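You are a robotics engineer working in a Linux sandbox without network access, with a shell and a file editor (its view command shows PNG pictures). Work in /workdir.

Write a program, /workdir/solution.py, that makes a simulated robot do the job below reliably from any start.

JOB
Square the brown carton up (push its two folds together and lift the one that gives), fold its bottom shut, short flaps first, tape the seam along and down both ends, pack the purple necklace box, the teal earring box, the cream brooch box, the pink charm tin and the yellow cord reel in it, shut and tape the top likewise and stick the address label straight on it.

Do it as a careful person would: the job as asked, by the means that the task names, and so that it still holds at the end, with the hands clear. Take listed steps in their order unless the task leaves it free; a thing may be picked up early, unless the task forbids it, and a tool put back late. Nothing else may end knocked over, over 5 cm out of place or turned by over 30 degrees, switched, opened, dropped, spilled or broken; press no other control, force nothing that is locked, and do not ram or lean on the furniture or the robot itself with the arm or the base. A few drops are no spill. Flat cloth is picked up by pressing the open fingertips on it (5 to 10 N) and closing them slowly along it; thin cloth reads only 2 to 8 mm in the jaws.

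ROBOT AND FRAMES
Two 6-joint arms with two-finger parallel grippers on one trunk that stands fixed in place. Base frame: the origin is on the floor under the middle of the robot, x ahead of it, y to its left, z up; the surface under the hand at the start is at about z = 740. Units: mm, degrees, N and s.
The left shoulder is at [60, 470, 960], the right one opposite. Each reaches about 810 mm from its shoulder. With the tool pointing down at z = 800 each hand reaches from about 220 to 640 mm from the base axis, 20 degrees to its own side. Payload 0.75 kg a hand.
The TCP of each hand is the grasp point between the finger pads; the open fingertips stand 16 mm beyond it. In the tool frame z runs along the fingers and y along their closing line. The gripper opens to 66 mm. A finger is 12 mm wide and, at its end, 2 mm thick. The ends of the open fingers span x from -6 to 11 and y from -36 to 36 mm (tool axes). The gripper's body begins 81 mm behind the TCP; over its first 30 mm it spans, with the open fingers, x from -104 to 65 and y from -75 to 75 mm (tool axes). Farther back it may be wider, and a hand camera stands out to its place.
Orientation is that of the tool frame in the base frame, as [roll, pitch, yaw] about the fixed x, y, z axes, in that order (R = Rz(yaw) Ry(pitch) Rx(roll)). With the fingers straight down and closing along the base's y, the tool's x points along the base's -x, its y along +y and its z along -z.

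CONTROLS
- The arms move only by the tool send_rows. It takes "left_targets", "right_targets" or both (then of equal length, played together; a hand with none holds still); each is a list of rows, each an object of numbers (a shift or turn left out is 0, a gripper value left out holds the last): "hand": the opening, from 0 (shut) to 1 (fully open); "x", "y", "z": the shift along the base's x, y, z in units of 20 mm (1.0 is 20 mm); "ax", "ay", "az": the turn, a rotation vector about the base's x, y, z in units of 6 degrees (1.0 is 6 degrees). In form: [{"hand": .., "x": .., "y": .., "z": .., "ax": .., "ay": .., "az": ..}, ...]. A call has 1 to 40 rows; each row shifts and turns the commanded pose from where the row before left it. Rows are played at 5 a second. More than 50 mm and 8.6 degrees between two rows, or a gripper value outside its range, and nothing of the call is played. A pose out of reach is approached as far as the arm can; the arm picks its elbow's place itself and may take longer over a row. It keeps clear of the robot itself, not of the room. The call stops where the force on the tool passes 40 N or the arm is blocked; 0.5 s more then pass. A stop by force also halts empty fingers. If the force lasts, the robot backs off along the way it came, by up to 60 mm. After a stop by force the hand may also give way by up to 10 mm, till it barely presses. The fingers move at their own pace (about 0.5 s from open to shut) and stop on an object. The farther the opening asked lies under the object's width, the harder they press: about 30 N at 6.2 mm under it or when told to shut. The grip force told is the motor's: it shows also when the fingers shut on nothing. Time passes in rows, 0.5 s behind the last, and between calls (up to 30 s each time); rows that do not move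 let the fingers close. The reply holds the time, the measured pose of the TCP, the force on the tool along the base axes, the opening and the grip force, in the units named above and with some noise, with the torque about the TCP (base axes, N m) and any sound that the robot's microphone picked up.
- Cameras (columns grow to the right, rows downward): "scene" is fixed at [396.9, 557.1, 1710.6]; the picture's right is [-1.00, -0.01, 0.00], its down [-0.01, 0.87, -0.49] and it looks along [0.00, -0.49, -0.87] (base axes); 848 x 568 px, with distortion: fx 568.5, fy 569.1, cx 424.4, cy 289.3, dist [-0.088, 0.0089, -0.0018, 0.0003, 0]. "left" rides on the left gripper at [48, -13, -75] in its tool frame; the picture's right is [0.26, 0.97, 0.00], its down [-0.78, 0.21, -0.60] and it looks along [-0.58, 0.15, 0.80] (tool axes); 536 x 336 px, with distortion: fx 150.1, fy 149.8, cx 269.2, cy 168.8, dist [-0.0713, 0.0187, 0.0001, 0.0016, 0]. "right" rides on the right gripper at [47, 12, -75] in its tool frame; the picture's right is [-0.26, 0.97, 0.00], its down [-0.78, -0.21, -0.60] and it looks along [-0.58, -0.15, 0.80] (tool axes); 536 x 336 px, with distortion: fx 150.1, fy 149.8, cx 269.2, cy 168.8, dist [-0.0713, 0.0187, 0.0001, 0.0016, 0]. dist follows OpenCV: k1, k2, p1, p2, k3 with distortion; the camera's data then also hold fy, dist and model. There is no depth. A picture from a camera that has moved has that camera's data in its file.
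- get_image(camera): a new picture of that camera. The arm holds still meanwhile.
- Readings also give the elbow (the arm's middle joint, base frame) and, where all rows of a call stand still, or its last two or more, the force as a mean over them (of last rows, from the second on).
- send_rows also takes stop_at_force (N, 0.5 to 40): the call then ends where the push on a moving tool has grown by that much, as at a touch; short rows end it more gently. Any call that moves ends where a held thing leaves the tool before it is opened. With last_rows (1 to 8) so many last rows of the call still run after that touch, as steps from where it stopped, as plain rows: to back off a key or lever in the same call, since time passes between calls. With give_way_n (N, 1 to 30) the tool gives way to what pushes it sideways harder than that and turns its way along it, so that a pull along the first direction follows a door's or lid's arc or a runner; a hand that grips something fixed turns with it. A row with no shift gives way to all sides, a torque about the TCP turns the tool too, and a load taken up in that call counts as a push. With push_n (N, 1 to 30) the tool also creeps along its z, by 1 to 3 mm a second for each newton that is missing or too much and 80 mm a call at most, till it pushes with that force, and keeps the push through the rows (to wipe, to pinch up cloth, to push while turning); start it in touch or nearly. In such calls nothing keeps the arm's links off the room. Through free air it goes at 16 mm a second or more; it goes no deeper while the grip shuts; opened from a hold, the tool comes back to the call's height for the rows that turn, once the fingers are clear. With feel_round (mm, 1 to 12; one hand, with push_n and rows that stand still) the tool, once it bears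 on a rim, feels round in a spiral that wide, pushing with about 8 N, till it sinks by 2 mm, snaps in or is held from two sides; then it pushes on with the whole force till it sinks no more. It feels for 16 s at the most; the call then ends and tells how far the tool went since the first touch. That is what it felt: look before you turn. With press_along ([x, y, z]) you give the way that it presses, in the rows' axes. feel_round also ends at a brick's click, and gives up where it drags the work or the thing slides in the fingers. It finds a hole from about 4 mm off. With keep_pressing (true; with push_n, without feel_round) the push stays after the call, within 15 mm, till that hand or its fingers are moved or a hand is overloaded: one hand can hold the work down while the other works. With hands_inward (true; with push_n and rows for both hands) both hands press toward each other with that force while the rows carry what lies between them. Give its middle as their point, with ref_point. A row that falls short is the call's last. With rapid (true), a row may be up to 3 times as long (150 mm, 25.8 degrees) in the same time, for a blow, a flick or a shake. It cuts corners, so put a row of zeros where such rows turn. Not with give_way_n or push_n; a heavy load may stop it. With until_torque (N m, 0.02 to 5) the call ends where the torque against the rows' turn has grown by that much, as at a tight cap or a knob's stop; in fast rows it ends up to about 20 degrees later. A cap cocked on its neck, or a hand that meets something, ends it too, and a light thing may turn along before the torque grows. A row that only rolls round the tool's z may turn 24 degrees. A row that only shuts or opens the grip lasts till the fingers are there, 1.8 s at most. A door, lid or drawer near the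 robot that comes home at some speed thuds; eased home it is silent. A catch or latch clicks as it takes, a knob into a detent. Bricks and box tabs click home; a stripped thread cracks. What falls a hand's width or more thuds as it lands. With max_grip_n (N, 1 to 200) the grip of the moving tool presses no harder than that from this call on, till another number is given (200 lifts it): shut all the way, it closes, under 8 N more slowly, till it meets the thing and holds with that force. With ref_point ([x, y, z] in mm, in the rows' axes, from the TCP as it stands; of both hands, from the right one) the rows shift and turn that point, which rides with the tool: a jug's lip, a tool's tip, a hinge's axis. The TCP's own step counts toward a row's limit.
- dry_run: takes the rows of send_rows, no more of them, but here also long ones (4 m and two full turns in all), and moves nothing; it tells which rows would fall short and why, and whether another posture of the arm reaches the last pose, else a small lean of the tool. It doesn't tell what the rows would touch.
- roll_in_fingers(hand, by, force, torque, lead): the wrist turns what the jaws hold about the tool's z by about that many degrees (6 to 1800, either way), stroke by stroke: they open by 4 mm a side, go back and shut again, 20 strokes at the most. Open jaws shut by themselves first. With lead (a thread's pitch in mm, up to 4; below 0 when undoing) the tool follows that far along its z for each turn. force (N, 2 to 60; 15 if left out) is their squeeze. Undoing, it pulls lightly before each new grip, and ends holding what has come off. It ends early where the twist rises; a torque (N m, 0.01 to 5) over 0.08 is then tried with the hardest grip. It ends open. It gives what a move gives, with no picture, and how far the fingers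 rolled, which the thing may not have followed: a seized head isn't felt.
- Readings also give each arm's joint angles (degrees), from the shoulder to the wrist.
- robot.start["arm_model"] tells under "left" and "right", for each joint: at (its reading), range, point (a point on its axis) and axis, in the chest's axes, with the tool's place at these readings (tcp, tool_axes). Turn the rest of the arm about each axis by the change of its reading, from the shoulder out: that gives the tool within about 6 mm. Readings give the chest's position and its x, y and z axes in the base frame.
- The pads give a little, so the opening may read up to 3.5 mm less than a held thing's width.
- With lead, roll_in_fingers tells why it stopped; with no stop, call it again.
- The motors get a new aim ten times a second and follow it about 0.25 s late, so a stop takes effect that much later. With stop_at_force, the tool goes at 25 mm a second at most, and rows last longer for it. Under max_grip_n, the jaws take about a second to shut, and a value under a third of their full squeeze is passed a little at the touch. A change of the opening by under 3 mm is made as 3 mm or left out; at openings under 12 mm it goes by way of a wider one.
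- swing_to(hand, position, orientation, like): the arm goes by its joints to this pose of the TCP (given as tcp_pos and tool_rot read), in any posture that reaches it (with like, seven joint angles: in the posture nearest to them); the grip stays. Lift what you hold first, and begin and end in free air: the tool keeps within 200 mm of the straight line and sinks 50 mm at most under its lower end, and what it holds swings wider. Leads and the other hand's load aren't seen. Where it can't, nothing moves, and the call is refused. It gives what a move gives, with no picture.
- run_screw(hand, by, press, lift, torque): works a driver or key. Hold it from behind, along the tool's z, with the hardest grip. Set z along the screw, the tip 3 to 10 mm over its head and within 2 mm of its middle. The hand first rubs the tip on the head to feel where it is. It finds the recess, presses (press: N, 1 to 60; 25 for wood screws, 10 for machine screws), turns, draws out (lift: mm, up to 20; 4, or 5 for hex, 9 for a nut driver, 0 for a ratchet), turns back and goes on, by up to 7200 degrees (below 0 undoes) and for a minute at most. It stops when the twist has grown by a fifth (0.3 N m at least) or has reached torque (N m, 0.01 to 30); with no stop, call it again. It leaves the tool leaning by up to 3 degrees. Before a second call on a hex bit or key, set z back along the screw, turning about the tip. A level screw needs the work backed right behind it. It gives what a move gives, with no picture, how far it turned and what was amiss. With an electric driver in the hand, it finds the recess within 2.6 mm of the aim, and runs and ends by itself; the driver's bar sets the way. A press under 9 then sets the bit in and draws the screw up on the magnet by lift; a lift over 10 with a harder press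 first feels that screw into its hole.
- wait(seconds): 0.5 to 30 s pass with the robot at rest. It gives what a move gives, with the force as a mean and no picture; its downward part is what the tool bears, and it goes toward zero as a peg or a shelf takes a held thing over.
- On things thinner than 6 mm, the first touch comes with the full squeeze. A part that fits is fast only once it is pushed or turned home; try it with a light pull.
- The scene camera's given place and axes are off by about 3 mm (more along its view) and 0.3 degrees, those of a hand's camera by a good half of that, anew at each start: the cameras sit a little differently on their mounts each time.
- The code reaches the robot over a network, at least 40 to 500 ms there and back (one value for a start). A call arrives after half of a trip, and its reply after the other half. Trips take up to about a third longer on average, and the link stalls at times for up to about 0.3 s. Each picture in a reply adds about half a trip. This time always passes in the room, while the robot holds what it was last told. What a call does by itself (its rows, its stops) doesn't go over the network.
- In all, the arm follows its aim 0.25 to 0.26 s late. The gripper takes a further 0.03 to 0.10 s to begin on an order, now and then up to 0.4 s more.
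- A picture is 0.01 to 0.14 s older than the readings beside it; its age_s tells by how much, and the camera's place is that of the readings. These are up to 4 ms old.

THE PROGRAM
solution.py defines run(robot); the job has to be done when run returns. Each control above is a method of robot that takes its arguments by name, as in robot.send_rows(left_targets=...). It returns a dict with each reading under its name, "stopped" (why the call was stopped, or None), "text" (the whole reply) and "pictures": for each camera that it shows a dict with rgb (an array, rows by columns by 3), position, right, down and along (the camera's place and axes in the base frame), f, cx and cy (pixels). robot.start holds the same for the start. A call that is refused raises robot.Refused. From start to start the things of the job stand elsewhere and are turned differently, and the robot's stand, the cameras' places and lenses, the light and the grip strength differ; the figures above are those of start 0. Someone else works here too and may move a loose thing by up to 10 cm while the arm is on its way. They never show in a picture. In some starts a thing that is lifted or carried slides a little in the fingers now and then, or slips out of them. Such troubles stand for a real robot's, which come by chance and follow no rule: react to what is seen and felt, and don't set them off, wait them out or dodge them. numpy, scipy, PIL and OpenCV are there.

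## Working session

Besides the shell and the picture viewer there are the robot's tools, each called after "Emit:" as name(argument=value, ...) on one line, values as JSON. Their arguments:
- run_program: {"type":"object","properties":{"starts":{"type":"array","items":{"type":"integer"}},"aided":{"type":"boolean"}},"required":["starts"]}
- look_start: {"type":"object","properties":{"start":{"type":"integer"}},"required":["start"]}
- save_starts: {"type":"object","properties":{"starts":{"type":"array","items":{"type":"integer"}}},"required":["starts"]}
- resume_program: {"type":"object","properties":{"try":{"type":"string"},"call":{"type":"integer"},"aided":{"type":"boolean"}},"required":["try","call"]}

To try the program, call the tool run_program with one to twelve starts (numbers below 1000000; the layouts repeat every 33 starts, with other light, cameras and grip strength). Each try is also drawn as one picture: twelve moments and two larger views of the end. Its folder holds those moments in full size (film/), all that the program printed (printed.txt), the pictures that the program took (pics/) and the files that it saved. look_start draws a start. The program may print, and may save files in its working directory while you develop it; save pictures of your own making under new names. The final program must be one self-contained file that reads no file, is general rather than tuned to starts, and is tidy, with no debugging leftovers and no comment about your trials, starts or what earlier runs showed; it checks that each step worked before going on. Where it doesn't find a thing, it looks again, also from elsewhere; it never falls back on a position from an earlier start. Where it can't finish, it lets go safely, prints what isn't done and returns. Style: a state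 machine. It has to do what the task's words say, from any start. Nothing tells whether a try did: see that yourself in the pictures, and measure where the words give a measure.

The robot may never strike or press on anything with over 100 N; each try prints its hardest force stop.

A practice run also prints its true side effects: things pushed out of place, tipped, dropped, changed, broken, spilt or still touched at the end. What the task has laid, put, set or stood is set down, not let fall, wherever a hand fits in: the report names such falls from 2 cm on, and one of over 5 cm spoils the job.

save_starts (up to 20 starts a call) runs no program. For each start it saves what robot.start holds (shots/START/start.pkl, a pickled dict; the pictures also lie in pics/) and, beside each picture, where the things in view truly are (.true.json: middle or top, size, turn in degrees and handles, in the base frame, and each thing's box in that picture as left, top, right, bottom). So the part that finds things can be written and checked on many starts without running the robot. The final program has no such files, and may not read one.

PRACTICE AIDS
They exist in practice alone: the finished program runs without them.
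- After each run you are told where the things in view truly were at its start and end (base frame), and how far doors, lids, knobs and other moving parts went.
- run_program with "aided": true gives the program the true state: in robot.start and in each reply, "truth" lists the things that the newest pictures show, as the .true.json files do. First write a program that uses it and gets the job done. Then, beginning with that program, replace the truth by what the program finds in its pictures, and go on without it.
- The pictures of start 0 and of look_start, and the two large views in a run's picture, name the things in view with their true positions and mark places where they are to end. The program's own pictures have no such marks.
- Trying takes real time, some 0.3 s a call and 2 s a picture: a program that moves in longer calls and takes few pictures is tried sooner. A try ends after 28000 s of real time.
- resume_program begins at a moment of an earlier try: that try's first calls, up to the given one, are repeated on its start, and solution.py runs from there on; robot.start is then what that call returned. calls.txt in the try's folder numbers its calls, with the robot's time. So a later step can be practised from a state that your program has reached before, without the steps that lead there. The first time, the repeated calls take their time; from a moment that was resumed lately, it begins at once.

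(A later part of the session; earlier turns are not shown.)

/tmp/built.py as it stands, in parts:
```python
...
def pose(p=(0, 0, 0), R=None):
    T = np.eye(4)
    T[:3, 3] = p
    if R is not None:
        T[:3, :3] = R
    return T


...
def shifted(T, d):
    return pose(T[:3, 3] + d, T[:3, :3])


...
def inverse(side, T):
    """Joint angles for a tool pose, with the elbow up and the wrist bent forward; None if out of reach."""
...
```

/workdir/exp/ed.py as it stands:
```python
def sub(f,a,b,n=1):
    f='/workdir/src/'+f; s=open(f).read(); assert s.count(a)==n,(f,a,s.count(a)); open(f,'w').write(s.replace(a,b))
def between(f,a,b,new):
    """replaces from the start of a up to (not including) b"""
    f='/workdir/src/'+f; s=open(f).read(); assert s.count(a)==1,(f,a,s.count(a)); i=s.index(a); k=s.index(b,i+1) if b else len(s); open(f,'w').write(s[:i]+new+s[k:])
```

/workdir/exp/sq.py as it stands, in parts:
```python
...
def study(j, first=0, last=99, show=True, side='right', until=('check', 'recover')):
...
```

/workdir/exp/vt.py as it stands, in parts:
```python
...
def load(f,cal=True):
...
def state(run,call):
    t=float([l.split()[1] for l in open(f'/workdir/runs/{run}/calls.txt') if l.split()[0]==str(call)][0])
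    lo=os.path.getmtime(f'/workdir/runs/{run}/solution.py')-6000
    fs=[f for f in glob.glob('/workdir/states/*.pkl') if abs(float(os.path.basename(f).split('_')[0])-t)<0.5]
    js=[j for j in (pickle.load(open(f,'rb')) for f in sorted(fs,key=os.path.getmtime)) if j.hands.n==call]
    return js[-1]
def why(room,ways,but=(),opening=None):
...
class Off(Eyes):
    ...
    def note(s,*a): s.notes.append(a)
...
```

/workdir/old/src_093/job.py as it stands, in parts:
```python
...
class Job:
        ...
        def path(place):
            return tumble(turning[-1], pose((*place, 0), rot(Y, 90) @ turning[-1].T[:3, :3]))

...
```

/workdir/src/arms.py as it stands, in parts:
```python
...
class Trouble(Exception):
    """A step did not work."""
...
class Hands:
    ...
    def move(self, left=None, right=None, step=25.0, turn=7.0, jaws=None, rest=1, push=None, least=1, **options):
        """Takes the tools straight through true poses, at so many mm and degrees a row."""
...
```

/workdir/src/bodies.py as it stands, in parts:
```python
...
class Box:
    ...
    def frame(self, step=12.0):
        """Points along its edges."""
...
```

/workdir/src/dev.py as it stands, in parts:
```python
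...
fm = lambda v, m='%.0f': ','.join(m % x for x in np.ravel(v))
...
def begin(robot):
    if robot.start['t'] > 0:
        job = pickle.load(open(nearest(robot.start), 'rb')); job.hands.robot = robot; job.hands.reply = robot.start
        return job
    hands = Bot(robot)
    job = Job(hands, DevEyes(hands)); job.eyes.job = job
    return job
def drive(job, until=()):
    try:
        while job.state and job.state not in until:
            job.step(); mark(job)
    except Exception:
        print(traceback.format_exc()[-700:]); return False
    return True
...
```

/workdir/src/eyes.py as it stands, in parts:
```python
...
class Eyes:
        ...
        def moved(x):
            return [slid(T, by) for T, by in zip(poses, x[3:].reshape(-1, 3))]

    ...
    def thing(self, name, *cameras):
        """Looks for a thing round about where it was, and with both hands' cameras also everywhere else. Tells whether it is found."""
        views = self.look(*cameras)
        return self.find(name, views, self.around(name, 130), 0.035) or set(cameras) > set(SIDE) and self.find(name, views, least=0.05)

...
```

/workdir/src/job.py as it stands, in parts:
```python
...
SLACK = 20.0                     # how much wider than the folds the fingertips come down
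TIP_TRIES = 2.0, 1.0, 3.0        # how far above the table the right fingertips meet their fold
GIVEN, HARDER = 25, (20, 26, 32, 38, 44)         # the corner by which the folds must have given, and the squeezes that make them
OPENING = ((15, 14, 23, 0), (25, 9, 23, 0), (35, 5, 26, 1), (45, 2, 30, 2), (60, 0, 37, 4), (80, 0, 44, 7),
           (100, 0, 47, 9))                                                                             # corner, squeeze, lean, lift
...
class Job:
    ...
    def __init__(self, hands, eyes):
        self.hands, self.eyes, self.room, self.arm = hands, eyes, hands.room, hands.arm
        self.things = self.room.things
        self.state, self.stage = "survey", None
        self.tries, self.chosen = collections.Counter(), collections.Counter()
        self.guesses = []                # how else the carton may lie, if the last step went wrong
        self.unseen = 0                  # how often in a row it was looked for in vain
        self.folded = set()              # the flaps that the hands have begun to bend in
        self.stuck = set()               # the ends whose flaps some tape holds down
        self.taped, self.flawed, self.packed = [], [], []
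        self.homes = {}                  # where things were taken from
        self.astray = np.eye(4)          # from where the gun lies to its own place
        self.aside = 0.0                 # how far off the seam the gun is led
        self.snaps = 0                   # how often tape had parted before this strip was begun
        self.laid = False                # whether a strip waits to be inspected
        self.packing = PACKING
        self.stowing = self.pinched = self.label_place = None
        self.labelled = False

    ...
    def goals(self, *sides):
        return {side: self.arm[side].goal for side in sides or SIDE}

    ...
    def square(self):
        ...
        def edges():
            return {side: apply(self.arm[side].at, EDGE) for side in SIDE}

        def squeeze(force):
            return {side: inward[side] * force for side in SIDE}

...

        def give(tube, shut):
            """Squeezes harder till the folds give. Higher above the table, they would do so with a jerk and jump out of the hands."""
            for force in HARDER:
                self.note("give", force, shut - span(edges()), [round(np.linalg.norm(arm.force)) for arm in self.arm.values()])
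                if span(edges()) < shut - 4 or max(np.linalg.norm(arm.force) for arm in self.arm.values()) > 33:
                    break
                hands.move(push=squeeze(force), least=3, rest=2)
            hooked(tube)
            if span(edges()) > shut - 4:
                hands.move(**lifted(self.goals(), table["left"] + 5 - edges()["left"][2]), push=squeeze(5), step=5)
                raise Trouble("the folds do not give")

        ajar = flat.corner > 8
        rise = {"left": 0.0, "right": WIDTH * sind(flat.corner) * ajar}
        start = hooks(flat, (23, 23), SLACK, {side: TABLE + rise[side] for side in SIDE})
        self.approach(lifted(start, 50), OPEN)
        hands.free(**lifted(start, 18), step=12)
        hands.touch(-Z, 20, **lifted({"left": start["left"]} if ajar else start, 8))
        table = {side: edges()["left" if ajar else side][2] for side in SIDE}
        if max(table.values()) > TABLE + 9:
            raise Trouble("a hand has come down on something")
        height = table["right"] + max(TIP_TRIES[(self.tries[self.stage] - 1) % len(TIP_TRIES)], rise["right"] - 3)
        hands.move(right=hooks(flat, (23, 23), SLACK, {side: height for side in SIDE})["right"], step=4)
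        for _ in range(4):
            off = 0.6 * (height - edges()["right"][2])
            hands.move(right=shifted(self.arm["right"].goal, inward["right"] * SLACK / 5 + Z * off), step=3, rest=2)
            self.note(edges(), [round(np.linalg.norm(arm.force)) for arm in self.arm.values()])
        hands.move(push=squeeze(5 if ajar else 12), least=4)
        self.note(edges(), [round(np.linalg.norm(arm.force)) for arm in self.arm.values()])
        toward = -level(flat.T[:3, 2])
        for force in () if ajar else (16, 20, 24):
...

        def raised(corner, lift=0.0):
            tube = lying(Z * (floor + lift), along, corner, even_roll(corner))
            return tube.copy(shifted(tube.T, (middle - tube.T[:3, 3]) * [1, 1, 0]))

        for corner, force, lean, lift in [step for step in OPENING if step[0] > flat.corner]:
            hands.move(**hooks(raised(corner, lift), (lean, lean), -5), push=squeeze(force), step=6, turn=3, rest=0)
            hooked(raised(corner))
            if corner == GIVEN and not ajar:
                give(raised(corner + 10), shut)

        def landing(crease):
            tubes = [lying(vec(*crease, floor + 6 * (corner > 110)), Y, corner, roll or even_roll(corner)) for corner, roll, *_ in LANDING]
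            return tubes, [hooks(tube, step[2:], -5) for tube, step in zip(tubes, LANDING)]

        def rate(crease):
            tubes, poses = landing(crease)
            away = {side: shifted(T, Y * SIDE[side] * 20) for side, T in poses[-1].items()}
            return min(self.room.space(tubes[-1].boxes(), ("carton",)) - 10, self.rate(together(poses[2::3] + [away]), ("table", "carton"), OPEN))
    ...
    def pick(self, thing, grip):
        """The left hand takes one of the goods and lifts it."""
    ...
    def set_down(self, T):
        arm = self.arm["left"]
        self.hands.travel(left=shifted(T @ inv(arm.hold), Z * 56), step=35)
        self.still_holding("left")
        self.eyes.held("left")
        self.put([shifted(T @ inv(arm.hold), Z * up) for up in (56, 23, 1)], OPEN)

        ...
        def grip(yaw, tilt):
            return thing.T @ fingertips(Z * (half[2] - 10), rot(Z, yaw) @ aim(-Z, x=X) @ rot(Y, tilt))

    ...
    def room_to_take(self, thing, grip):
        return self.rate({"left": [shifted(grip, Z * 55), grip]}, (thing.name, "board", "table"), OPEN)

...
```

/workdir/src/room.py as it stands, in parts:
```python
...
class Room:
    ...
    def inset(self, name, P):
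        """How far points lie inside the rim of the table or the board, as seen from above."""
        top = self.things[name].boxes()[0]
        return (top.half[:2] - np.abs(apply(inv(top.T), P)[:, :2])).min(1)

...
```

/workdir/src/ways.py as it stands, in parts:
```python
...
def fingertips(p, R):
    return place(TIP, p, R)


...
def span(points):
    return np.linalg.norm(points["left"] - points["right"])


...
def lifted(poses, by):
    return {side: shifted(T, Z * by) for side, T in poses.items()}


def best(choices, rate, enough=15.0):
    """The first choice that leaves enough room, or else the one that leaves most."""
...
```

```bash
cd /workdir; grep -h "bring near" -A6 runs/1*/log.txt | cut -c1-160 | head -90; ls runs/145_start148 runs/145_start148/pics | head -20; sed -n '/def held/,/return/p' src/eyes.py
```

```text
    [428] bring near necklace box -0.1,-0.3,-0.9 5.2 470.0,470.0,754.0 7.8
[438] t=855 shift_goods
    [442] held necklace box moved 4/3 0.17 ERR 1,1,2
    [452] c=362,22,792 yaw=-35 th=87 fl=-70,-1,-67,1 off=0/0 0.31 
[453] t=876 take_goods
    [457] necklace box ERR 1,-1,0 moved 5 0.239
    [457] chose 0 8
--
    [349] bring near necklace box 0.1,0.3,-0.9 8.3 440.0,470.0,754.0 5.6
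[359] t=714 shift_goods
    [373] c=357,26,792 yaw=-36 th=88 fl=-66,-1,-69,1 off=0/0 0.33 
[374] t=739 take_goods
    [378] chose 0 8
[387] t=759 stow_goods
    [406] c=357,26,792 yaw=-36 th=88 fl=-66,-2,-70,1 off=0/0 0.34 
--
    [426] bring near necklace box -0.0,0.3,-1.0 13.0 320.0,260.0,754.0 6.8
[437] t=880 shift_goods
    [452] c=355,27,792 yaw=-35 th=87 fl=-69,-2,-68,1 off=0/0 0.32 
[453] t=908 take_goods
    [457] chose 1 8
[466] t=932 stow_goods
    [486] c=354,27,792 yaw=-35 th=87 fl=-69,-2,-68,1 off=0/0 0.33 
--
    [349] bring near necklace box -0.2,0.4,-0.9 6.5 530.0,470.0,754.0 9.1
[358] t=836 shift_goods
    [362] held necklace box moved 2/2 0.11 ERR -2,-4,1
    [367] heard: thud
    [373] c=352,26,792 yaw=-35 th=87 fl=-68,-1,-68,1 off=0/0 0.31 
[374] t=864 take_goods
    [378] no necklace box
--
    [492] bring near charm tin -0.3,-0.1,-0.9 10.8 530.0,350.0,768.5 18.1
[503] t=1057 shift_goods
    [518] c=360,17,792 yaw=-36 th=88 fl=-69,-1,-70,1 off=0/0 0.33 
    [518] in [0.72]
[519] t=1081 take_goods
    [523] chose 1 19.6
[532] t=1105 stow_goods
--
    [490] bring near charm tin -0.3,-0.0,-1.0 7.5 530.0,380.0,768.5 23.7
[500] t=1024 shift_goods
    [516] c=362,20,792 yaw=-35 th=87 fl=-69,-0,-68,2 off=0/0 0.33 
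    [516] in [0.46]
[517] t=1050 take_goods
    [521] charm tin ERR -1,-1,4 moved 3 0.143
    [521] chose 1 21.0
--
    [336] bring near necklace box 0.0,0.3,-1.0 4.3 350.0,290.0,754.0 7.8
[345] t=767 shift_goods
    [349] held necklace box moved 8/10 0.31 ERR 3,-1,-6
    [360] c=361,20,792 yaw=-35 th=88 fl=-70,-1,-69,2 off=0/0 0.31 
[361] t=798 take_goods
    [365] chose 1 9.2
[374] t=822 stow_goods
--
    [364] bring near necklace box -0.2,0.4,-0.9 5.9 320.0,260.0,754.0 5.9
take_goods: a finger has come down on the necklace box
[371] t=810 recover
    [381] c=363,16,792 yaw=-35 th=89 fl=-67,0,-70,-1 off=1/0 0.33 
    [386] c=363,16,792 yaw=-35 th=87 fl=-68,-1,-70,1 off=1/0 0.33 
[387] t=835 take_goods
    [391] bring near necklace box -0.2,0.4,-0.9 5.8 320.0,260.0,754.0 5.9
take_goods: a finger has come down on the necklace box
[398] t=853 recover
    [408] c=364,15,792 yaw=-35 th=89 fl=-68,1,-70,-1 off=1/0 0.34 
    [413] c=363,16,792 yaw=-35 th=88 fl=-68,-1,-70,1 off=1/0 0.33 
[414] t=879 take_goods
    [418] bring near necklace box -0.2,0.4,-0.9 5.7 320.0,260.0,754.0 5.9
take_goods: a finger has come down on the necklace box
[425] t=897 recover
    [435] c=364,15,792 yaw=-35 th=89 fl=-68,0,-70,-1 off=1/0 0.34 
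    [440] c=363,16,792 yaw=-35 th=88 fl=-68,-1,-70,0 off=1/0 0.33 
[441] t=923 take_goods
    [445] bring near necklace box -0.2,0.4,-0.9 5.7 320.0,260.0,754.0 5.9
take_goods: a finger has come down on the necklace box
[453] t=942 recover
    [463] c=364,15,792 yaw=-35 th=89 fl=-68,1,-70,-1 off=1/0 0.34 
    [468] c=363,16,792 yaw=-35 th=88 fl=-68,-1,-70,1 off=1/0 0.33 
[469] t=968 take_goods
    [473] bring near necklace box -0.2,0.4,-0.9 5.5 320.0,260.0,754.0 5.9
  [480] SHORT | L p=708,326,811 e=4,-1,11 r=-0,-1,0 F=14,-3,22 j=66
    [481] STOP stopped in row 5 (left hand): the force on the tool passed its limit at 40 N (the readings
take_goods: stopped in row 5 (left hand): the force on the tool passed its limit at 40 N
[482] t=988 recover
    [492] c=363,15,792 yaw=-35 th=89 fl=-67,1,-70,-1 off=1/0 0.34 
    [499] c=363,16,792 yaw=-35 th=88 fl=-68,-1,-70,1 off=1/0 0.33 
--
    [504] bring near necklace box -0.2,0.4,-0.9 1.5 320.0,260.0,754.0 5.9
take_goods: a finger has come down on the necklace box
runs/145_start148:
calls.txt
film
film.png
pics
printed.txt
solution.py

runs/145_start148/pics:
000_left.json
000_left.png
000_right.json
000_right.png
000_scene.json
000_scene.png
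005_left.json
005_left.png
006_right.json
006_right.png
010_left.json
    def held(self, side):
        """Measures how a thing sits in a hand, where it may swing or slide. Tells whether it is seen there."""
        arm = self.arm[side]
        views, name, was = self.look("scene", side), arm.load.name, arm.at @ arm.hold
        others = self.others(name) + arm.load.boxes(was)[len(OUTLINES[name]):]
        pivot = pose(arm.at[:3, 3], was[:3, :3])
        if name == "gun":
            starts = [(0, 1), (0, 2)]
        else:
            starts = [(along, 1) for along in (0, 20, -20, 40, -40, 60, -60) if abs(along) < SHAPES[name][0].half[0]]
        top, found = 0.17 if name == "gun" else 0.08, None
        for along, wide in starts:
            def placed(x):
                return pivot @ nudge(x) @ inv(pivot) @ shifted(was, level(arm.at[:3, 0]) * along)
```

```bash
cd /workdir; cat exp/ed.py; grep -l "bring near.*320.0,260.0" runs/1*/log.txt; grep -n "shift_goods" runs/143*/log.txt runs/119*/log.txt runs/118*/log.txt
```

```text
def sub(f,a,b,n=1):
    f='/workdir/src/'+f; s=open(f).read(); assert s.count(a)==n,(f,a,s.count(a)); open(f,'w').write(s.replace(a,b))
def between(f,a,b,new):
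    """replaces from the start of a up to (not including) b"""
    f='/workdir/src/'+f; s=open(f).read(); assert s.count(a)==1,(f,a,s.count(a)); i=s.index(a); k=s.index(b,i+1) if b else len(s); open(f,'w').write(s[:i]+new+s[k:])
runs/104_start23/log.txt
runs/108_start46/log.txt
runs/143_start112/log.txt:67:[391] t=825 shift_goods
runs/143_start112/log.txt:86:[487] t=991 shift_goods
runs/143_start112/log.txt:96:[547] t=1092 shift_goods
runs/143_start115/log.txt:84:[413] t=815 shift_goods
runs/143_start119/log.txt:66:[392] t=757 shift_goods
runs/143_start119/log.txt:88:[514] t=956 shift_goods
runs/143_start122/log.txt:99:[523] t=1094 shift_goods
runs/143_start124/log.txt:85:[487] t=895 shift_goods
runs/119_start117/log.txt:91:[490] t=981 shift_goods
runs/119_start89/log.txt:68:[391] t=906 shift_goods
runs/119_start91/log.txt:84:[482] t=929 shift_goods
runs/119_start96/log.txt:82:[468] t=897 shift_goods
runs/118_start67/log.txt:94:[465] t=875 shift_goods
runs/118_start71/log.txt:61:[355] t=732 shift_goods
runs/118_start86/log.txt:65:[369] t=812 shift_goods
```

```bash
cd /workdir; grep -h "bring near\|held [nebc]\|shift_goods" runs/143_start1{12,15,19,22,24}/log.txt runs/119_start{117,89,91,96}/log.txt runs/118_start{67,71,86}/log.txt | cut -c1-140; cd exp; cat > x1.py <<'E'
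from vt import *
for run,call in (('143_start115',413),('143_start112',391),('143_start119',392),('118_start71',355)):
    try: j=state(run,call)
    except Exception as e: print(run,e); continue
    a=j.arm['left']; home=j.homes[a.load.name]; print(run,a.load.name,fm(home[:3,3]))
    for d in (-20,-10,0,10,20):
        hold=pose(0*Z,rot(Y,d))@a.hold; g=home@inv(hold)
        print(d,'%.1f'%j.room_to_take(a.load,g),why(j.room,{'left':[shifted(g,Z*55),g]},(a.load.name,'board','table'),OPEN),fm(inverse('left',g)))
print(JOINT_LO,JOINT_HI)
E
python3 x1.py
```

```text
    [376] bring near necklace box -0.2,0.4,-0.9 6.4 320.0,290.0,754.0 5.2
[391] t=825 shift_goods
    [395] held necklace box moved 2/1 0.25 ERR -0,-6,-0
    [428] held necklace box moved 3/3 0.40 ERR -1,-6,-2
    [469] bring near earring box -0.1,0.2,-1.0 12.8 530.0,380.0,756.0 21.0
[487] t=991 shift_goods
    [538] bring near brooch box 0.2,0.2,-1.0 10.5 440.0,350.0,755.0 12.8
[547] t=1092 shift_goods
    [551] held brooch box moved 3/2 0.11 ERR -3,-2,2
    [584] held brooch box moved 2/3 0.10 ERR 1,-2,0
    [398] bring near necklace box -0.1,-0.3,-0.9 5.3 350.0,290.0,754.0 4.8
[413] t=815 shift_goods
    [417] held necklace box moved 4/2 0.19 ERR 1,-1,-2
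    [514] held brooch box moved 1/1 0.10 ERR 2,-1,0
    [546] held charm tin moved 3/1 0.17 ERR -0,-2,-2
    [377] bring near necklace box 0.1,0.3,-0.9 8.3 350.0,260.0,754.0 3.2
[392] t=757 shift_goods
    [504] bring near brooch box -0.3,0.1,-1.0 11.9 440.0,440.0,755.0 10.9
[514] t=956 shift_goods
    [518] held brooch box moved 3/2 0.20 ERR 1,-1,-0
    [551] held brooch box moved 2/2 0.19 ERR -0,-0,-0
    [505] bring near necklace box -0.0,0.3,-1.0 13.1 350.0,290.0,754.0 5.9
[523] t=1094 shift_goods
    [595] held earring box moved 3/10 0.18 ERR 1,-2,1
    [629] held brooch box moved 2/2 0.18 ERR 1,-1,-1
    [462] held brooch box moved 2/2 0.08 ERR -1,-0,-2
    [477] bring near charm tin -0.3,-0.1,-0.9 11.0 530.0,350.0,768.5 17.7
[487] t=895 shift_goods
    [556] held cord reel moved 1/3 0.20 ERR -2,-2,-3
    [397] held necklace box moved 4/2 0.30 ERR -1,-5,-5
    [479] bring near charm tin -0.3,0.1,-1.0 12.5 530.0,290.0,768.5 25.1
[490] t=981 shift_goods
    [529] held charm tin moved 7/1 0.20 ERR -0,-3,-3
    [372] bring near necklace box -0.0,0.3,-1.0 13.4 350.0,260.0,754.0 6.4
[391] t=906 shift_goods
    [494] held brooch box moved 3/2 0.22 ERR 0,-0,0
    [471] bring near charm tin -0.3,-0.1,-0.9 12.1 530.0,350.0,768.5 17.5
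[482] t=929 shift_goods
    [553] held cord reel moved 2/1 0.21 ERR -0,-1,-1
    [441] held brooch box moved 0/3 0.08 ERR 0,-1,-1
    [457] bring near charm tin -0.3,-0.0,-1.0 6.7 530.0,380.0,768.5 23.9
[468] t=897 shift_goods
    [504] held charm tin moved 4/1 0.19 ERR -1,-3,-3
    [538] held cord reel moved 2/2 0.21 ERR 1,-2,-1
    [456] bring near necklace box 0.3,-0.0,-1.0 -3.2 440.0,440.0,754.0 10.1
[465] t=875 shift_goods
    [469] held necklace box moved 3/2 0.23 ERR 3,0,-12
    [568] held brooch box moved 1/2 0.15 ERR -0,-0,-2
    [340] bring near necklace box 0.0,0.3,-1.0 4.1 350.0,290.0,754.0 7.5
[355] t=732 shift_goods
    [430] held earring box moved 4/3 0.19 ERR -1,4,-3
    [463] held brooch box moved 2/2 0.11 ERR -0,1,-2
    [497] held charm tin moved 5/1 0.20 ERR -1,-1,-3
    [354] bring near necklace box 0.1,0.3,-0.9 8.0 440.0,440.0,754.0 4.0
[369] t=812 shift_goods
    [473] held brooch box moved 1/2 0.20 ERR -0,-1,-1
143_start115 necklace box 350,290,754
-20 11.6 {'ease l': (12, 1)} 27,19,138,70,18,15
-10 1.0 {'ease l': (1, 1)} 34,18,138,39,7,52
0 5.2 {'ease l': (5, 1), 'carton back top flap l': (11, 1)} 41,18,138,-52,10,149
10 -0.9 {'ease l': (2, 1), 'carton back top flap l': (-1, 1)} 48,20,136,-65,22,168
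20 -1000.0 {'reach left': [1]} 54,24,133,-65,34,174
143_start112 necklace box 320,290,754
-20 5.6 {'carton back top flap l': (6, 1)} 48,17,139,-50,31,19
-10 12.1 {'ease l': (12, 1)} 44,13,145,-67,19,32
0 5.3 {'ease l': (5, 1), 'platform l': (11, 1)} 39,12,151,-120,12,79
10 -1000.0 {'reach left': [1]} 32,13,155,179,19,132
20 4.7 {'ease l': (5, 0), 'platform l': (10, 1)} 23,17,158,156,33,145
143_start119 necklace box 350,260,754
-20 1.5 {'carton right wall l': (10, 1), 'carton back top flap l': (1, 0), 'carton right top flap l': (10, 0)} 52,24,129,-61,34,-10
-10 -0.0 {'ease l': (15, 1), 'carton back top flap l': (0, 1)} 47,20,133,-58,22,-18
0 3.5 {'ease l': (4, 1), 'carton back top flap l': (6, 1)} 40,18,135,-40,11,-42
10 1.1 {'ease l': (1, 1)} 33,18,135,35,9,-123
20 7.6 {'ease l': (8, 1)} 26,20,135,66,19,-160
118_start71 necklace box 350,290,754
-20 -1.5 {'carton back wall l': (3, 1), 'carton right wall l': (-1, 1), 'carton back top flap l': (-2, 1), 'carton right top flap l': (0, 0)} 51,26,125,-46,38,-17
-10 3.6 {'carton back wall l': (10, 1), 'carton right wall l': (9, 1), 'carton back top flap l': (4, 1), 'carton right top flap l': (8, 1)} 46,22,129,-41,27,-25
0 6.6 {'ease l': (7, 1)} 40,20,132,-26,16,-45
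10 1.6 {'ease l': (2, 1)} 34,19,134,23,11,-99
20 8.0 {'ease l': (8, 1)} 27,20,135,66,18,-147
[-175. -104.    2. -175. -105. -175.] [175.  70. 178. 175. 126. 175.]
```

```bash
cd /workdir/exp; python3 - <<'E'
from ed import *
between('job.py','''
        def spot(x, y):
            T = pose((x, y, 0), thing.T[:3, :3])''','''    # ------------------------------------------------------------ labelling''','''        goal = self.free_spot(thing, inv(grip) @ thing.T, thing.T)
        self.note("bring near", thing.name, grip[2, :3], room)
        self.stowing = None
        self.pick(thing, grip)
        self.homes[thing.name] = goal
        return "shift_goods"

    def free_spot(self, thing, hold, near):
        """Where the left hand can set down a thing that it holds, and then take it from above."""
        box = thing.parts[0]

        def spot(x, y, turn):
            T = pose((x, y, 0), rot(Z, turn) @ near[:3, :3])
            ground = self.room.ground(box.moved(T))
            return ground and shifted(T, Z * (ground + box.half[2]))

        def rate(T):
            space = min(self.room.space([box.moved(T)], (thing.name, "board")) - 15, self.room.inset("table", box.moved(T).frame()).min() - 10)
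            above = [T @ fingertips(Z * (box.half[2] - 10), aim(-Z, x=X * sign)) for sign in (1, -1)]
            return min(space, self.room_to_take(thing, T @ inv(hold)), max(self.room_to_take(thing, grip) for grip in above))

        spots = [T for x in range(320, 560, 30) for y in range(200, 480, 30) for turn in (0, 30, -30) if (T := spot(x, y, turn)) is not None]
        goal, room = best(sorted(spots, key=lambda T: np.dot(gap(T, near), (1, 2))), rate, 15)
        self.note("spot", goal[:3, 3], gap(goal, near)[1], room)
        return goal

    def shift_goods(self):
        """Sets what the left hand holds down on the table, to take it anew."""
        arm = self.arm["left"]
        home = self.homes[arm.load.name]
        self.set_down(home if self.room_to_take(arm.load, home @ inv(arm.hold)) > 0 else self.free_spot(arm.load, arm.hold, home))
        return "check"

''')
E
sed -n '/def bring_near/,/def free_spot/p' ../src/job.py
cat > x1.py <<'E'
from vt import *
import time
for run,call in (('143_start115',413),('143_start112',391),('143_start119',392),('118_start71',355),('143_start122',523),('118_start67',465),('118_start86',369),('143_start112',547),('143_start119',514)):
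    try: j=state(run,call)
    except Exception as e: print(run,e); continue
    a=j.arm['left']; home=j.homes[a.load.name]; print(run,a.load.name,fm(home[:3,3]))
    t=time.time(); j.free_spot(a.load,a.hold,a.load.T); print('%.1f s'%(time.time()-t))
    for d in (-15,15):
        hold=pose(0*Z,rot(Y,d))@a.hold; j.free_spot(a.load,hold,home)
E
python3 x1.py
```

```text
    def bring_near(self, thing):
        """Takes one of the goods that lies too far off with the hand leaning back, and sets it down within reach."""
        box, middle = thing.parts[0], thing.T[:3, 3]
        back = level(shoulder("left") - middle)
        turns = range(0, 360, 30) if box.drum else range(0, 360, 90 if 2 * box.half[0] < 58 else 180)
        grips = []
        for lean, turn, along in itertools.product((15, 20, 25, 30, 35), turns, (0, 25, -25) if box.half[0] > 50 else (0,)):
            R = aim(leaning(back, lean), x=rot(Z, turn) @ thing.T[:3, 0])
            if abs(R[2, 1]) < sind(23):
                grips.append(fingertips(apply(thing.T, (along, 0, box.half[2] - 11 - 10 * abs(R[2, 1]))), R))
        grip, room = best(sorted(grips, key=lambda T: abs(T[2, 1])), lambda T: self.room_to_take(thing, T), 4)
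        if room < -4:
            raise Trouble(f"the {thing.name} lies out of reach")
        goal = self.free_spot(thing, inv(grip) @ thing.T, thing.T)
        self.note("bring near", thing.name, grip[2, :3], room)
        self.stowing = None
        self.pick(thing, grip)
        self.homes[thing.name] = goal
        return "shift_goods"

    def free_spot(self, thing, hold, near):
143_start115 necklace box 350,290,754
    [413] spot 410.0,440.0,754.0 30.0 12.9
1.0 s
    [413] spot 350.0,320.0,754.0 30.0 20.3
    [413] spot 440.0,410.0,754.0 0.0 7.7
143_start112 necklace box 320,290,754
    [391] spot 350.0,320.0,754.0 30.0 14.2
0.8 s
    [391] spot 320.0,290.0,754.0 0.0 15.2
    [391] spot 350.0,290.0,754.0 30.0 11.8
143_start119 necklace box 350,260,754
    [392] spot 320.0,290.0,754.0 30.0 14.0
0.9 s
    [392] spot 350.0,320.0,754.0 0.0 15.8
    [392] spot 410.0,230.0,754.0 0.0 9.0
118_start71 necklace box 350,290,754
    [355] spot 380.0,380.0,754.0 30.0 10.6
1.1 s
    [355] spot 350.0,320.0,754.0 0.0 19.7
    [355] spot 410.0,410.0,754.0 0.0 13.8
143_start122 necklace box 350,290,754
    [523] spot 320.0,320.0,754.0 30.0 7.8
0.6 s
    [523] spot 320.0,320.0,754.0 0.0 18.1
    [523] spot 380.0,410.0,754.0 0.0 13.2
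118_start67 necklace box 440,440,754
    [465] spot 410.0,410.0,754.0 30.0 16.0
0.5 s
    [465] spot 410.0,410.0,754.0 30.0 20.5
    [465] spot 410.0,410.0,754.0 30.0 26.2
118_start86 necklace box 440,440,754
    [369] spot 320.0,290.0,754.0 30.0 13.9
0.9 s
    [369] spot 380.0,410.0,754.0 30.0 21.9
    [369] spot 410.0,230.0,754.0 0.0 7.6
143_start112 brooch box 440,350,755
    [547] spot 530.0,380.0,755.0 30.0 19.1
0.3 s
    [547] spot 410.0,350.0,755.0 30.0 19.7
    [547] spot 410.0,290.0,755.0 0.0 15.8
143_start119 brooch box 440,440,755
    [514] spot 380.0,320.0,755.0 30.0 15.0
0.9 s
    [514] spot 440.0,440.0,755.0 0.0 16.1
    [514] spot 410.0,440.0,755.0 30.0 21.2
```

```bash
cd /workdir; cat > solution.py <<'E'
import sys; sys.path[:0]=['/workdir/src','/workdir/exp']
from sq import *
import job
def run(robot):
    job.TIP_TRIES=(-1.0,)
    study(begin(robot), first=12, last=27)
E
```

```text
(no output)
```

Emit:
resume_program(try="151_start145", call=66, aided=true)

```text
start 145: the program ran to its end; ended at 190 s after 51 calls; force stops 0; side effects: order carton is still touched; order carton right is still touched; order carton left is still touched; picture: runs/152_start145/film.png
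truly, at the start (base frame, mm): brown carton middle [424.0, 11.0, 742.0], turned -93.0 degrees; purple necklace box middle [709.0, 307.0, 765.0], turned -75.0 degrees; brown carton inside top [380.0, 13.0, 818.0], turned -93.0 degrees; teal earring box middle [599.0, 322.0, 767.0], turned -75.0 degrees; cream brooch box middle [628.0, 233.0, 766.0], turned -75.0 degrees; pink charm tin middle [504.0, 292.0, 768.0], turned -72.0 degrees; yellow cord reel middle [533.0, 202.0, 769.0], turned -72.0 degrees; address label middle [393.0, -562.0, 815.0], turned -56.0 degrees; brown carton back bottom flap middle [328.0, -135.0, 751.0], turned to 0.0 degrees (shut 90.0, open 0.0); brown carton back wall middle [417.0, -139.0, 751.0], turned to 178.0 degrees (shut 90.0, open 0.0); brown carton front bottom flap middle [336.0, 15.0, 742.0], turned to 0.0 degrees (shut 90.0, open 0.0); brown carton back top flap middle [505.0, -144.0, 751.0], turned to 0.0 degrees (shut 90.0, open 0.0); brown carton left bottom flap middle [341.0, 50.0, 748.0], turned to 0.0 degrees (shut 90.0, open 0.0); brown carton left wall middle [426.0, 46.0, 748.0], turned to 2.0 degrees (shut 90.0, open 0.0); red tape gun middle [431.0, -346.0, 769.0], turned 8.0 degrees; brown carton front top flap middle [513.0, 6.0, 742.0], turned to 0.0 degrees (shut 90.0, open 0.0)
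truly, at the end (base frame, mm): brown carton middle [391.0, 19.0, 752.0], turned -99.0 degrees; purple necklace box middle [709.0, 307.0, 765.0], turned -75.0 degrees; brown carton inside top [349.0, 27.0, 830.0], turned -99.0 degrees; teal earring box middle [599.0, 322.0, 767.0], turned -75.0 degrees; cream brooch box middle [628.0, 233.0, 766.0], turned -75.0 degrees; pink charm tin middle [504.0, 292.0, 768.0], turned -72.0 degrees; yellow cord reel middle [533.0, 202.0, 769.0], turned -72.0 degrees; address label middle [393.0, -562.0, 815.0], turned -56.0 degrees; brown carton left wall middle [397.0, 54.0, 758.0], turned to 2.0 degrees (shut 90.0, open 0.0); brown carton left bottom flap middle [313.0, 67.0, 759.0], turned to 0.0 degrees (shut 90.0, open 0.0); brown carton right top flap middle [446.0, -177.0, 757.0], turned to -0.0 degrees (shut 90.0, open 0.0); brown carton back wall middle [368.0, -129.0, 764.0], turned to 178.0 degrees (shut 90.0, open 0.0); brown carton left top flap middle [481.0, 41.0, 757.0], turned to 0.0 degrees (shut 90.0, open 0.0); red tape gun middle [431.0, -346.0, 769.0], turned 8.0 degrees; brown carton back top flap middle [456.0, -143.0, 763.0], turned to 0.0 degrees (shut 90.0, open 0.0); brown carton front bottom flap middle [304.0, 33.0, 754.0], turned to 0.1 degrees (shut 90.0, open 0.0)
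truly, parts that move: brown carton back bottom flap turns from 90 (shut) to 0 (open) degrees: 0 at the start, 0 to 0 on the way, 0 at the end; brown carton back wall turns from 90 (shut) to 0 (open) degrees: 178 at the start, 178 to 178 on the way, 178 at the end; brown carton front bottom flap turns from 90 (shut) to 0 (open) degrees: 0 at the start, 0 to 0.1 on the way, 0.1 at the end; brown carton back top flap turns from 90 (shut) to 0 (open) degrees: 0 at the start, 0 to 0 on the way, 0 at the end; brown carton left bottom flap turns from 90 (shut) to 0 (open) degrees: 0 at the start, 0 to 0 on the way, 0 at the end; brown carton left wall turns from 90 (shut) to 0 (open) degrees: 2 at the start, 2 to 2 on the way, 2 at the end; brown carton front top flap turns from 90 (shut) to 0 (open) degrees: 0 at the start, 0 to 0 on the way, 0 at the end; brown carton left top flap turns from 90 (shut) to 0 (open) degrees: 0 at the start, 0 to 0 on the way, 0 at the end
    [80] {l:413.8,124.3,746.4 r:350.6,-255.1,743.6} [17, 14]
    [81] {l:413.8,124.3,746.4 r:352.5,-253.8,743.4} [16, 25]
12 th=2 roll=0 tip=-0 l: out 9 up 3 z 6 F 6 r: out 2 up -5 z 4 F 15
    [84] {l:413.8,124.3,746.4 r:354.7,-251.4,743.5} [17, 23]
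13 th=2 roll=0 tip=-0 l: out 6 up 3 z 6 F 5 r: out 1 up -6 z 3 F 18
    [87] {l:413.8,124.3,746.3 r:356.8,-249.0,743.2} [16, 27]
14 th=2 roll=0 tip=-0 l: out -2 up 1 z 6 F 17 r: out 0 up -7 z 3 F 16
    [90] {l:413.9,122.8,746.4 r:356.0,-241.4,743.4} [24, 20]
15 th=2 roll=-0 tip=-0 l: out -2 up 1 z 7 F 9 r: out 0 up -7 z 5 F 5
16 th=2 roll=-1 tip=-0 l: out -2 up 2 z 7 F 11 r: out 0 up -6 z 10 F 8
17 th=2 roll=-2 tip=-0 l: out -2 up 1 z 7 F 15 r: out 0 up -7 z 16 F 12
    [99] pinched {l:746.2 r:743.5} {l:405.6,122.8,746.7 r:347.0,-240.9,755.8} [23, 20]
18 th=2 roll=-1 tip=-1 l: out -2 up 1 z 19 F 18 r: out 1 up -7 z 24 F 16
19 th=2 roll=-1 tip=-1 l: out -2 up 1 z 34 F 16 r: out 1 up -7 z 39 F 15
    [105] give 20 0.4 [20, 18]
20 th=2 roll=-1 tip=-1 l: out -2 up 1 z 35 F 25 r: out 0 up -7 z 40 F 23
    [108] give 26 0.3 [27, 25]
21 th=2 roll=-1 tip=-1 l: out -2 up 2 z 35 F 32 r: out 0 up -7 z 40 F 26
    [111] give 32 0.3 [34, 28]
22 th=2 roll=-1 tip=-1 l: out -2 up 1 z 14 F 17 r: out 0 up -8 z 17 F 12
square: the folds do not give
23 th=2 roll=-1 tip=-1 l: out -2 up 1 z 14 F 18 r: out 0 up -8 z 17 F 12
[117] t=190 recover
```

```bash
cd /workdir/exp; python3 - <<'E'
from ed import *
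sub('job.py','''TIP_TRIES = 2.0, 1.0, 3.0        # how far above the table the right fingertips meet their fold
''','')
sub('job.py','''        self.folded = set()              # the flaps''','''        self.tip = 2.0                   # how far above the table the right fingertips meet their fold
        self.folded = set()              # the flaps''')
sub('job.py','''        height = table["right"] + max(TIP_TRIES[(self.tries[self.stage] - 1) % len(TIP_TRIES)], rise["right"] - 3)
''','''        height = table["right"] + max(self.tip, rise["right"] - 3)
        self.tip -= 0.5                  # should they slip over it, they come lower the next time
''')
sub('job.py','''table["left"] + 5 - edges()["left"][2]), push=squeeze(5), step=5)
''','''table["left"] + 1 - edges()["left"][2]), push=squeeze(5), step=5)
                hands.move(**lifted(start, 9), push=squeeze(0), step=4)
                self.tip += 1.5
''')
E
cd ..; cat > solution.py <<'E'
import sys; sys.path[:0]=['/workdir/src','/workdir/exp']
from sq import *
def run(robot):
    j=begin(robot); j.tip=-1.0
    drive(j,('recover','stand_up')); j.tip=2.0
    drive(j,('stand_up',))
E
```

```text
(no output)
```

Emit:
resume_program(try="151_start145", call=66, aided=true)

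```text
start 145: the program ran to its end; ended at 297 s after 88 calls; force stops 1, the hardest at 40 N; side effects: none; picture: runs/153_start145/film.png
truly, at the start (base frame, mm): brown carton middle [424.0, 11.0, 742.0], turned -93.0 degrees; purple necklace box middle [709.0, 307.0, 765.0], turned -75.0 degrees; brown carton inside top [380.0, 13.0, 818.0], turned -93.0 degrees; teal earring box middle [599.0, 322.0, 767.0], turned -75.0 degrees; cream brooch box middle [628.0, 233.0, 766.0], turned -75.0 degrees; pink charm tin middle [504.0, 292.0, 768.0], turned -72.0 degrees; yellow cord reel middle [533.0, 202.0, 769.0], turned -72.0 degrees; address label middle [393.0, -562.0, 815.0], turned -56.0 degrees; brown carton back bottom flap middle [328.0, -135.0, 751.0], turned to 0.0 degrees (shut 90.0, open 0.0); brown carton back wall middle [417.0, -139.0, 751.0], turned to 178.0 degrees (shut 90.0, open 0.0); brown carton front bottom flap middle [336.0, 15.0, 742.0], turned to 0.0 degrees (shut 90.0, open 0.0); brown carton back top flap middle [505.0, -144.0, 751.0], turned to 0.0 degrees (shut 90.0, open 0.0); brown carton left bottom flap middle [341.0, 50.0, 748.0], turned to 0.0 degrees (shut 90.0, open 0.0); brown carton left wall middle [426.0, 46.0, 748.0], turned to 2.0 degrees (shut 90.0, open 0.0); red tape gun middle [431.0, -346.0, 769.0], turned 8.0 degrees; brown carton front top flap middle [513.0, 6.0, 742.0], turned to 0.0 degrees (shut 90.0, open 0.0)
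truly, at the end (base frame, mm): brown carton middle [467.0, -46.0, 742.0], turned -88.0 degrees; purple necklace box middle [709.0, 307.0, 765.0], turned -75.0 degrees; teal earring box middle [599.0, 322.0, 767.0], turned -75.0 degrees; cream brooch box middle [628.0, 233.0, 766.0], turned -75.0 degrees; pink charm tin middle [504.0, 292.0, 768.0], turned -72.0 degrees; yellow cord reel middle [533.0, 202.0, 769.0], turned -72.0 degrees; address label middle [393.0, -562.0, 815.0], turned -56.0 degrees; brown carton back bottom flap middle [378.0, -54.0, 895.0], turned to 0.1 degrees (shut 90.0, open 0.0); brown carton back wall middle [467.0, -51.0, 895.0], turned to 92.1 degrees (shut 90.0, open 0.0); brown carton left bottom flap middle [379.0, 61.0, 819.0], turned to -0.1 degrees (shut 90.0, open 0.0); brown carton right bottom flap middle [385.0, -163.0, 818.0], turned to 0.2 degrees (shut 90.0, open 0.0); brown carton left wall middle [463.0, 63.0, 819.0], turned to 87.9 degrees (shut 90.0, open 0.0); brown carton right wall middle [470.0, -161.0, 819.0], turned to 87.9 degrees (shut 90.0, open 0.0); brown carton back top flap middle [556.0, -49.0, 895.0], turned to -0.0 degrees (shut 90.0, open 0.0); brown carton left top flap middle [548.0, 66.0, 819.0], turned to -0.1 degrees (shut 90.0, open 0.0); brown carton right top flap middle [555.0, -158.0, 818.0], turned to 0.5 degrees (shut 90.0, open 0.0)
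truly, parts that move: brown carton back bottom flap turns from 90 (shut) to 0 (open) degrees: 0 at the start, 0 to 0.1 on the way, 0.1 at the end; brown carton back wall turns from 90 (shut) to 0 (open) degrees: 178 at the start, 45 to 178 on the way, 92.1 at the end; brown carton front bottom flap turns from 90 (shut) to 0 (open) degrees: 0 at the start, 0 to 0.4 on the way, 0.4 at the end; brown carton back top flap turns from 90 (shut) to 0 (open) degrees: 0 at the start, 0 to 0 on the way, -0 at the end; brown carton left bottom flap turns from 90 (shut) to 0 (open) degrees: 0 at the start, -0.1 to 0 on the way, -0.1 at the end; brown carton left wall turns from 90 (shut) to 0 (open) degrees: 2 at the start, 2 to 135 on the way, 87.9 at the end; brown carton front top flap turns from 90 (shut) to 0 (open) degrees: 0 at the start, 0 to 0.8 on the way, 0.7 at the end; brown carton left top flap turns from 90 (shut) to 0 (open) degrees: 0 at the start, -0.1 to 0 on the way, -0.1 at the end
    [81] {l:414.7,125.5,746.3 r:352.5,-254.6,743.3} [16, 14]
    [82] {l:414.8,125.6,746.3 r:354.1,-253.8,743.3} [14, 20]
    [83] {l:414.8,125.5,746.3 r:355.9,-251.7,743.1} [15, 23]
    [84] {l:414.8,125.6,746.3 r:358.2,-248.7,743.2} [14, 27]
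    [85] {l:414.7,125.2,746.5 r:356.8,-240.7,743.2} [21, 15]
    [88] pinched {l:746.3 r:743.1} {l:405.8,123.6,746.6 r:347.4,-239.8,755.4} [24, 19]
    [90] give 20 0.0 [19, 18]
    [91] give 26 0.2 [28, 24]
    [92] give 32 0.4 [30, 29]
    [93] give 38 0.2 [37, 33]
    [94] STOP stopped in row 3 (left hand): the force on the tool passed its limit at 40 N (the readings
square: stopped in row 3 (left hand): the force on the tool passed its limit at 40 N
[95] t=186 recover
    [104] c=376,-54,746 yaw=81 th=2 fl=0,0,0,0 off=15/0 0.18+ 
    [113] c=374,-53,747 yaw=80 th=3 fl=0,0,0,0 off=2/0 0.24 
[114] t=227 make_room
[115] t=228 square
    [129] {l:406.9,139.4,746.2 r:340.7,-241.3,744.8} [24, 7]
    [130] {l:406.9,139.4,746.2 r:341.7,-237.4,746.3} [24, 8]
    [131] {l:406.9,139.4,746.2 r:341.7,-234.1,744.3} [24, 11]
    [132] {l:406.9,139.4,746.2 r:342.7,-228.7,743.8} [24, 11]
    [133] {l:408.0,136.9,746.6 r:344.0,-226.7,744.2} [30, 12]
    [136] pinched {l:746.0 r:743.0} {l:399.1,136.8,746.3 r:336.2,-226.0,759.6} [25, 17]
    [138] give 20 6.0 [16, 16]
    [153] c=466,-52,818 yaw=91 th=88 fl=0,0,0,0 off=4/1 0.23 
[154] t=297 stand_up
```

```bash
cd /workdir/exp; python3 - <<'E'
from ed import *
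between('job.py','''        def give(tube, shut):''','''        ajar = flat.corner > 8''','')
sub('job.py','''GIVEN, HARDER = 25, (20, 26, 32, 38, 44)         # the corner by which the folds must have given, and the squeezes that make them
''','''GIVEN = 25                       # the corner by which the folds must have given; later they would jump out of the hands
''')
sub('job.py','''            if corner == GIVEN and not ajar:
                give(raised(corner + 10), shut)
''','''            if corner == GIVEN and not ajar and span(edges()) > shut - 3:
                hands.move(**lifted(self.goals(), table["left"] + 1 - edges()["left"][2]), push=squeeze(5), step=5)
                hands.move(**lifted(start, 9), push=squeeze(0), step=4)
                self.tip += 1.5
                raise Trouble("the folds do not give")
''')
E
cd ..
```

```text
(no output)
```

Emit:
resume_program(try="151_start145", call=66, aided=true)

```text
start 145: the program ran to its end; ended at 272 s after 82 calls; force stops 0; side effects: none; picture: runs/154_start145/film.png
truly, at the start (base frame, mm): brown carton middle [424.0, 11.0, 742.0], turned -93.0 degrees; purple necklace box middle [709.0, 307.0, 765.0], turned -75.0 degrees; brown carton inside top [380.0, 13.0, 818.0], turned -93.0 degrees; teal earring box middle [599.0, 322.0, 767.0], turned -75.0 degrees; cream brooch box middle [628.0, 233.0, 766.0], turned -75.0 degrees; pink charm tin middle [504.0, 292.0, 768.0], turned -72.0 degrees; yellow cord reel middle [533.0, 202.0, 769.0], turned -72.0 degrees; address label middle [393.0, -562.0, 815.0], turned -56.0 degrees; brown carton back bottom flap middle [328.0, -135.0, 751.0], turned to 0.0 degrees (shut 90.0, open 0.0); brown carton back wall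 middle [417.0, -139.0, 751.0], turned to 178.0 degrees (shut 90.0, open 0.0); brown carton front bottom flap middle [336.0, 15.0, 742.0], turned to 0.0 degrees (shut 90.0, open 0.0); brown carton back top flap middle [505.0, -144.0, 751.0], turned to 0.0 degrees (shut 90.0, open 0.0); brown carton left bottom flap middle [341.0, 50.0, 748.0], turned to 0.0 degrees (shut 90.0, open 0.0); brown carton left wall middle [426.0, 46.0, 748.0], turned to 2.0 degrees (shut 90.0, open 0.0); red tape gun middle [431.0, -346.0, 769.0], turned 8.0 degrees; brown carton front top flap middle [513.0, 6.0, 742.0], turned to 0.0 degrees (shut 90.0, open 0.0)
truly, at the end (base frame, mm): brown carton middle [468.0, -45.0, 742.0], turned -89.0 degrees; purple necklace box middle [709.0, 307.0, 765.0], turned -75.0 degrees; teal earring box middle [599.0, 322.0, 767.0], turned -75.0 degrees; cream brooch box middle [628.0, 233.0, 766.0], turned -75.0 degrees; pink charm tin middle [504.0, 292.0, 768.0], turned -72.0 degrees; yellow cord reel middle [533.0, 202.0, 769.0], turned -72.0 degrees; address label middle [393.0, -562.0, 815.0], turned -56.0 degrees; brown carton left bottom flap middle [382.0, 63.0, 819.0], turned to 0.0 degrees (shut 90.0, open 0.0); brown carton back bottom flap middle [379.0, -51.0, 895.0], turned to 0.1 degrees (shut 90.0, open 0.0); brown carton back wall middle [468.0, -50.0, 895.0], turned to 91.9 degrees (shut 90.0, open 0.0); brown carton left wall middle [467.0, 64.0, 819.0], turned to 88.1 degrees (shut 90.0, open 0.0); brown carton right bottom flap middle [385.0, -160.0, 818.0], turned to 0.3 degrees (shut 90.0, open 0.0); brown carton right wall middle [469.0, -159.0, 819.0], turned to 88.1 degrees (shut 90.0, open 0.0); brown carton back top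 flap middle [557.0, -49.0, 895.0], turned to 0.0 degrees (shut 90.0, open 0.0); brown carton left top flap middle [552.0, 65.0, 819.0], turned to -0.0 degrees (shut 90.0, open 0.0); brown carton right top flap middle [554.0, -158.0, 818.0], turned to 0.4 degrees (shut 90.0, open 0.0)
truly, parts that move: brown carton back bottom flap turns from 90 (shut) to 0 (open) degrees: 0 at the start, 0 to 0.1 on the way, 0.1 at the end; brown carton back wall turns from 90 (shut) to 0 (open) degrees: 178 at the start, 45 to 178 on the way, 91.9 at the end; brown carton front bottom flap turns from 90 (shut) to 0 (open) degrees: 0 at the start, 0 to 0.6 on the way, 0.6 at the end; brown carton back top flap turns from 90 (shut) to 0 (open) degrees: 0 at the start, 0 to 0 on the way, 0 at the end; brown carton left bottom flap turns from 90 (shut) to 0 (open) degrees: 0 at the start, 0 to 0 on the way, 0 at the end; brown carton left wall turns from 90 (shut) to 0 (open) degrees: 2 at the start, 2 to 135 on the way, 88.1 at the end; brown carton front top flap turns from 90 (shut) to 0 (open) degrees: 0 at the start, 0 to 0.7 on the way, 0.7 at the end; brown carton left top flap turns from 90 (shut) to 0 (open) degrees: 0 at the start, 0 to 0 on the way, -0 at the end
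    [80] {l:412.7,125.9,746.4 r:351.6,-254.4,742.9} [26, 12]
    [81] {l:412.7,125.9,746.4 r:353.8,-253.0,743.1} [24, 24]
    [82] {l:412.7,125.9,746.4 r:356.2,-251.0,743.1} [25, 24]
    [83] {l:412.7,125.9,746.4 r:358.0,-248.1,743.0} [24, 26]
    [84] {l:413.8,124.0,746.3 r:357.5,-240.9,743.2} [28, 21]
    [87] pinched {l:746.3 r:742.9} {l:406.4,123.4,746.7 r:348.3,-240.3,754.8} [24, 19]
square: the folds do not give
[92] t=183 recover
    [101] c=375,-62,746 yaw=81 th=2 fl=0,0,0,0 off=10/0 0.24 
    [106] c=374,-61,747 yaw=80 th=3 fl=0,0,0,0 off=2/0 0.23 
[107] t=200 make_room
[108] t=201 square
    [123] {l:406.6,129.2,746.2 r:342.9,-248.9,747.3} [23, 10]
    [124] {l:406.6,129.2,746.2 r:342.1,-244.6,743.9} [23, 11]
    [125] {l:406.6,129.2,746.2 r:342.6,-241.0,743.7} [23, 12]
    [126] {l:406.6,129.2,746.2 r:343.1,-237.8,744.1} [23, 12]
    [127] {l:407.0,128.4,746.8 r:345.4,-235.3,744.2} [25, 17]
    [130] pinched {l:746.1 r:742.9} {l:401.6,128.9,746.7 r:336.4,-233.6,759.9} [24, 19]
    [147] c=467,-51,818 yaw=90 th=88 fl=0,0,0,0 off=3/0 0.23 
[148] t=272 stand_up
```

```bash
cd /workdir; python3 build.py; grep -n "note(\|open(\|truth\|traceback" solution.py; wc -l solution.py; cd src; NOTE=1 timeout 500 python3 mock.py "[16,20]" finish 2>&1 | tail -40 | cut -c1-200
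```

```text
unused in free_spot {'room'}
unused [] twice set() 2636 lines, longest 161
2635 solution.py
      roll ((-102.0, 11.5, 150.0),) 0.0 10 rips 3 F 0.0
      roll ((-125.0, -6, 126.0),) 9 0.0 rips 3 F 0.0
      roll ((-125.0, -26, 126.0),) 9 0.0 rips 3 F 0.0
      roll ((-125.0, -44, 126.0),) 9 0.0 rips 3 F 0.0
      astray 0.0 0.0
      chose 2 9.1
      chose 12 14.0
      spot 410.0,440.0,754.0 30.0 14.4
      bring near necklace box -0.1,-0.3,-0.9 7.8
20 shift_goods {'board l': 2} 
      chose 0 10.0
20 take_goods {'board l': 2} 
      in [0]
      chose 2 9.0
      in [0]
      chose 0 9.0
      in [0]
      chose 1 27.4
      in [0]
      chose 0 10.6
      in [0]
      chose 16 2.1
      chose 0 9.1
      slide 9.0
      chose 0 22.0
      gun 20 7.5
      roll ((125.0, -38, 205.0),) -17 0.0 rips 3 F 0.0
      roll ((125.0, -26, 205.0),) -17 0.0 rips 3 F 0.0
      roll ((125.0, 2, 205.0),) -17 0.0 rips 3 F 0.0
      roll ((107.0, 11.5, 172.0),) 0.0 10 rips 3 F 0.0
      roll ((22, 11.5, 163.42),) 0.0 10 rips 3 F 0.0
      roll ((25, 11.5, 163.75),) 0.0 10 rips 3 F 0.0
      roll ((-102.0, 11.5, 150.0),) 0.0 10 rips 3 F 0.0
      roll ((-125.0, -6, 126.0),) 9 0.0 rips 3 F 0.0
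      roll ((-125.0, -26, 126.0),) 9 0.0 rips 3 F 0.0
      roll ((-125.0, -44, 126.0),) 9 0.0 rips 3 F 0.0
      astray 0.0 0.0
      chose 9 18.4
      0.0,-30.0 -1000.0,13.6,-1.9,-7.1,-13.0
      chose 0 7.8
```

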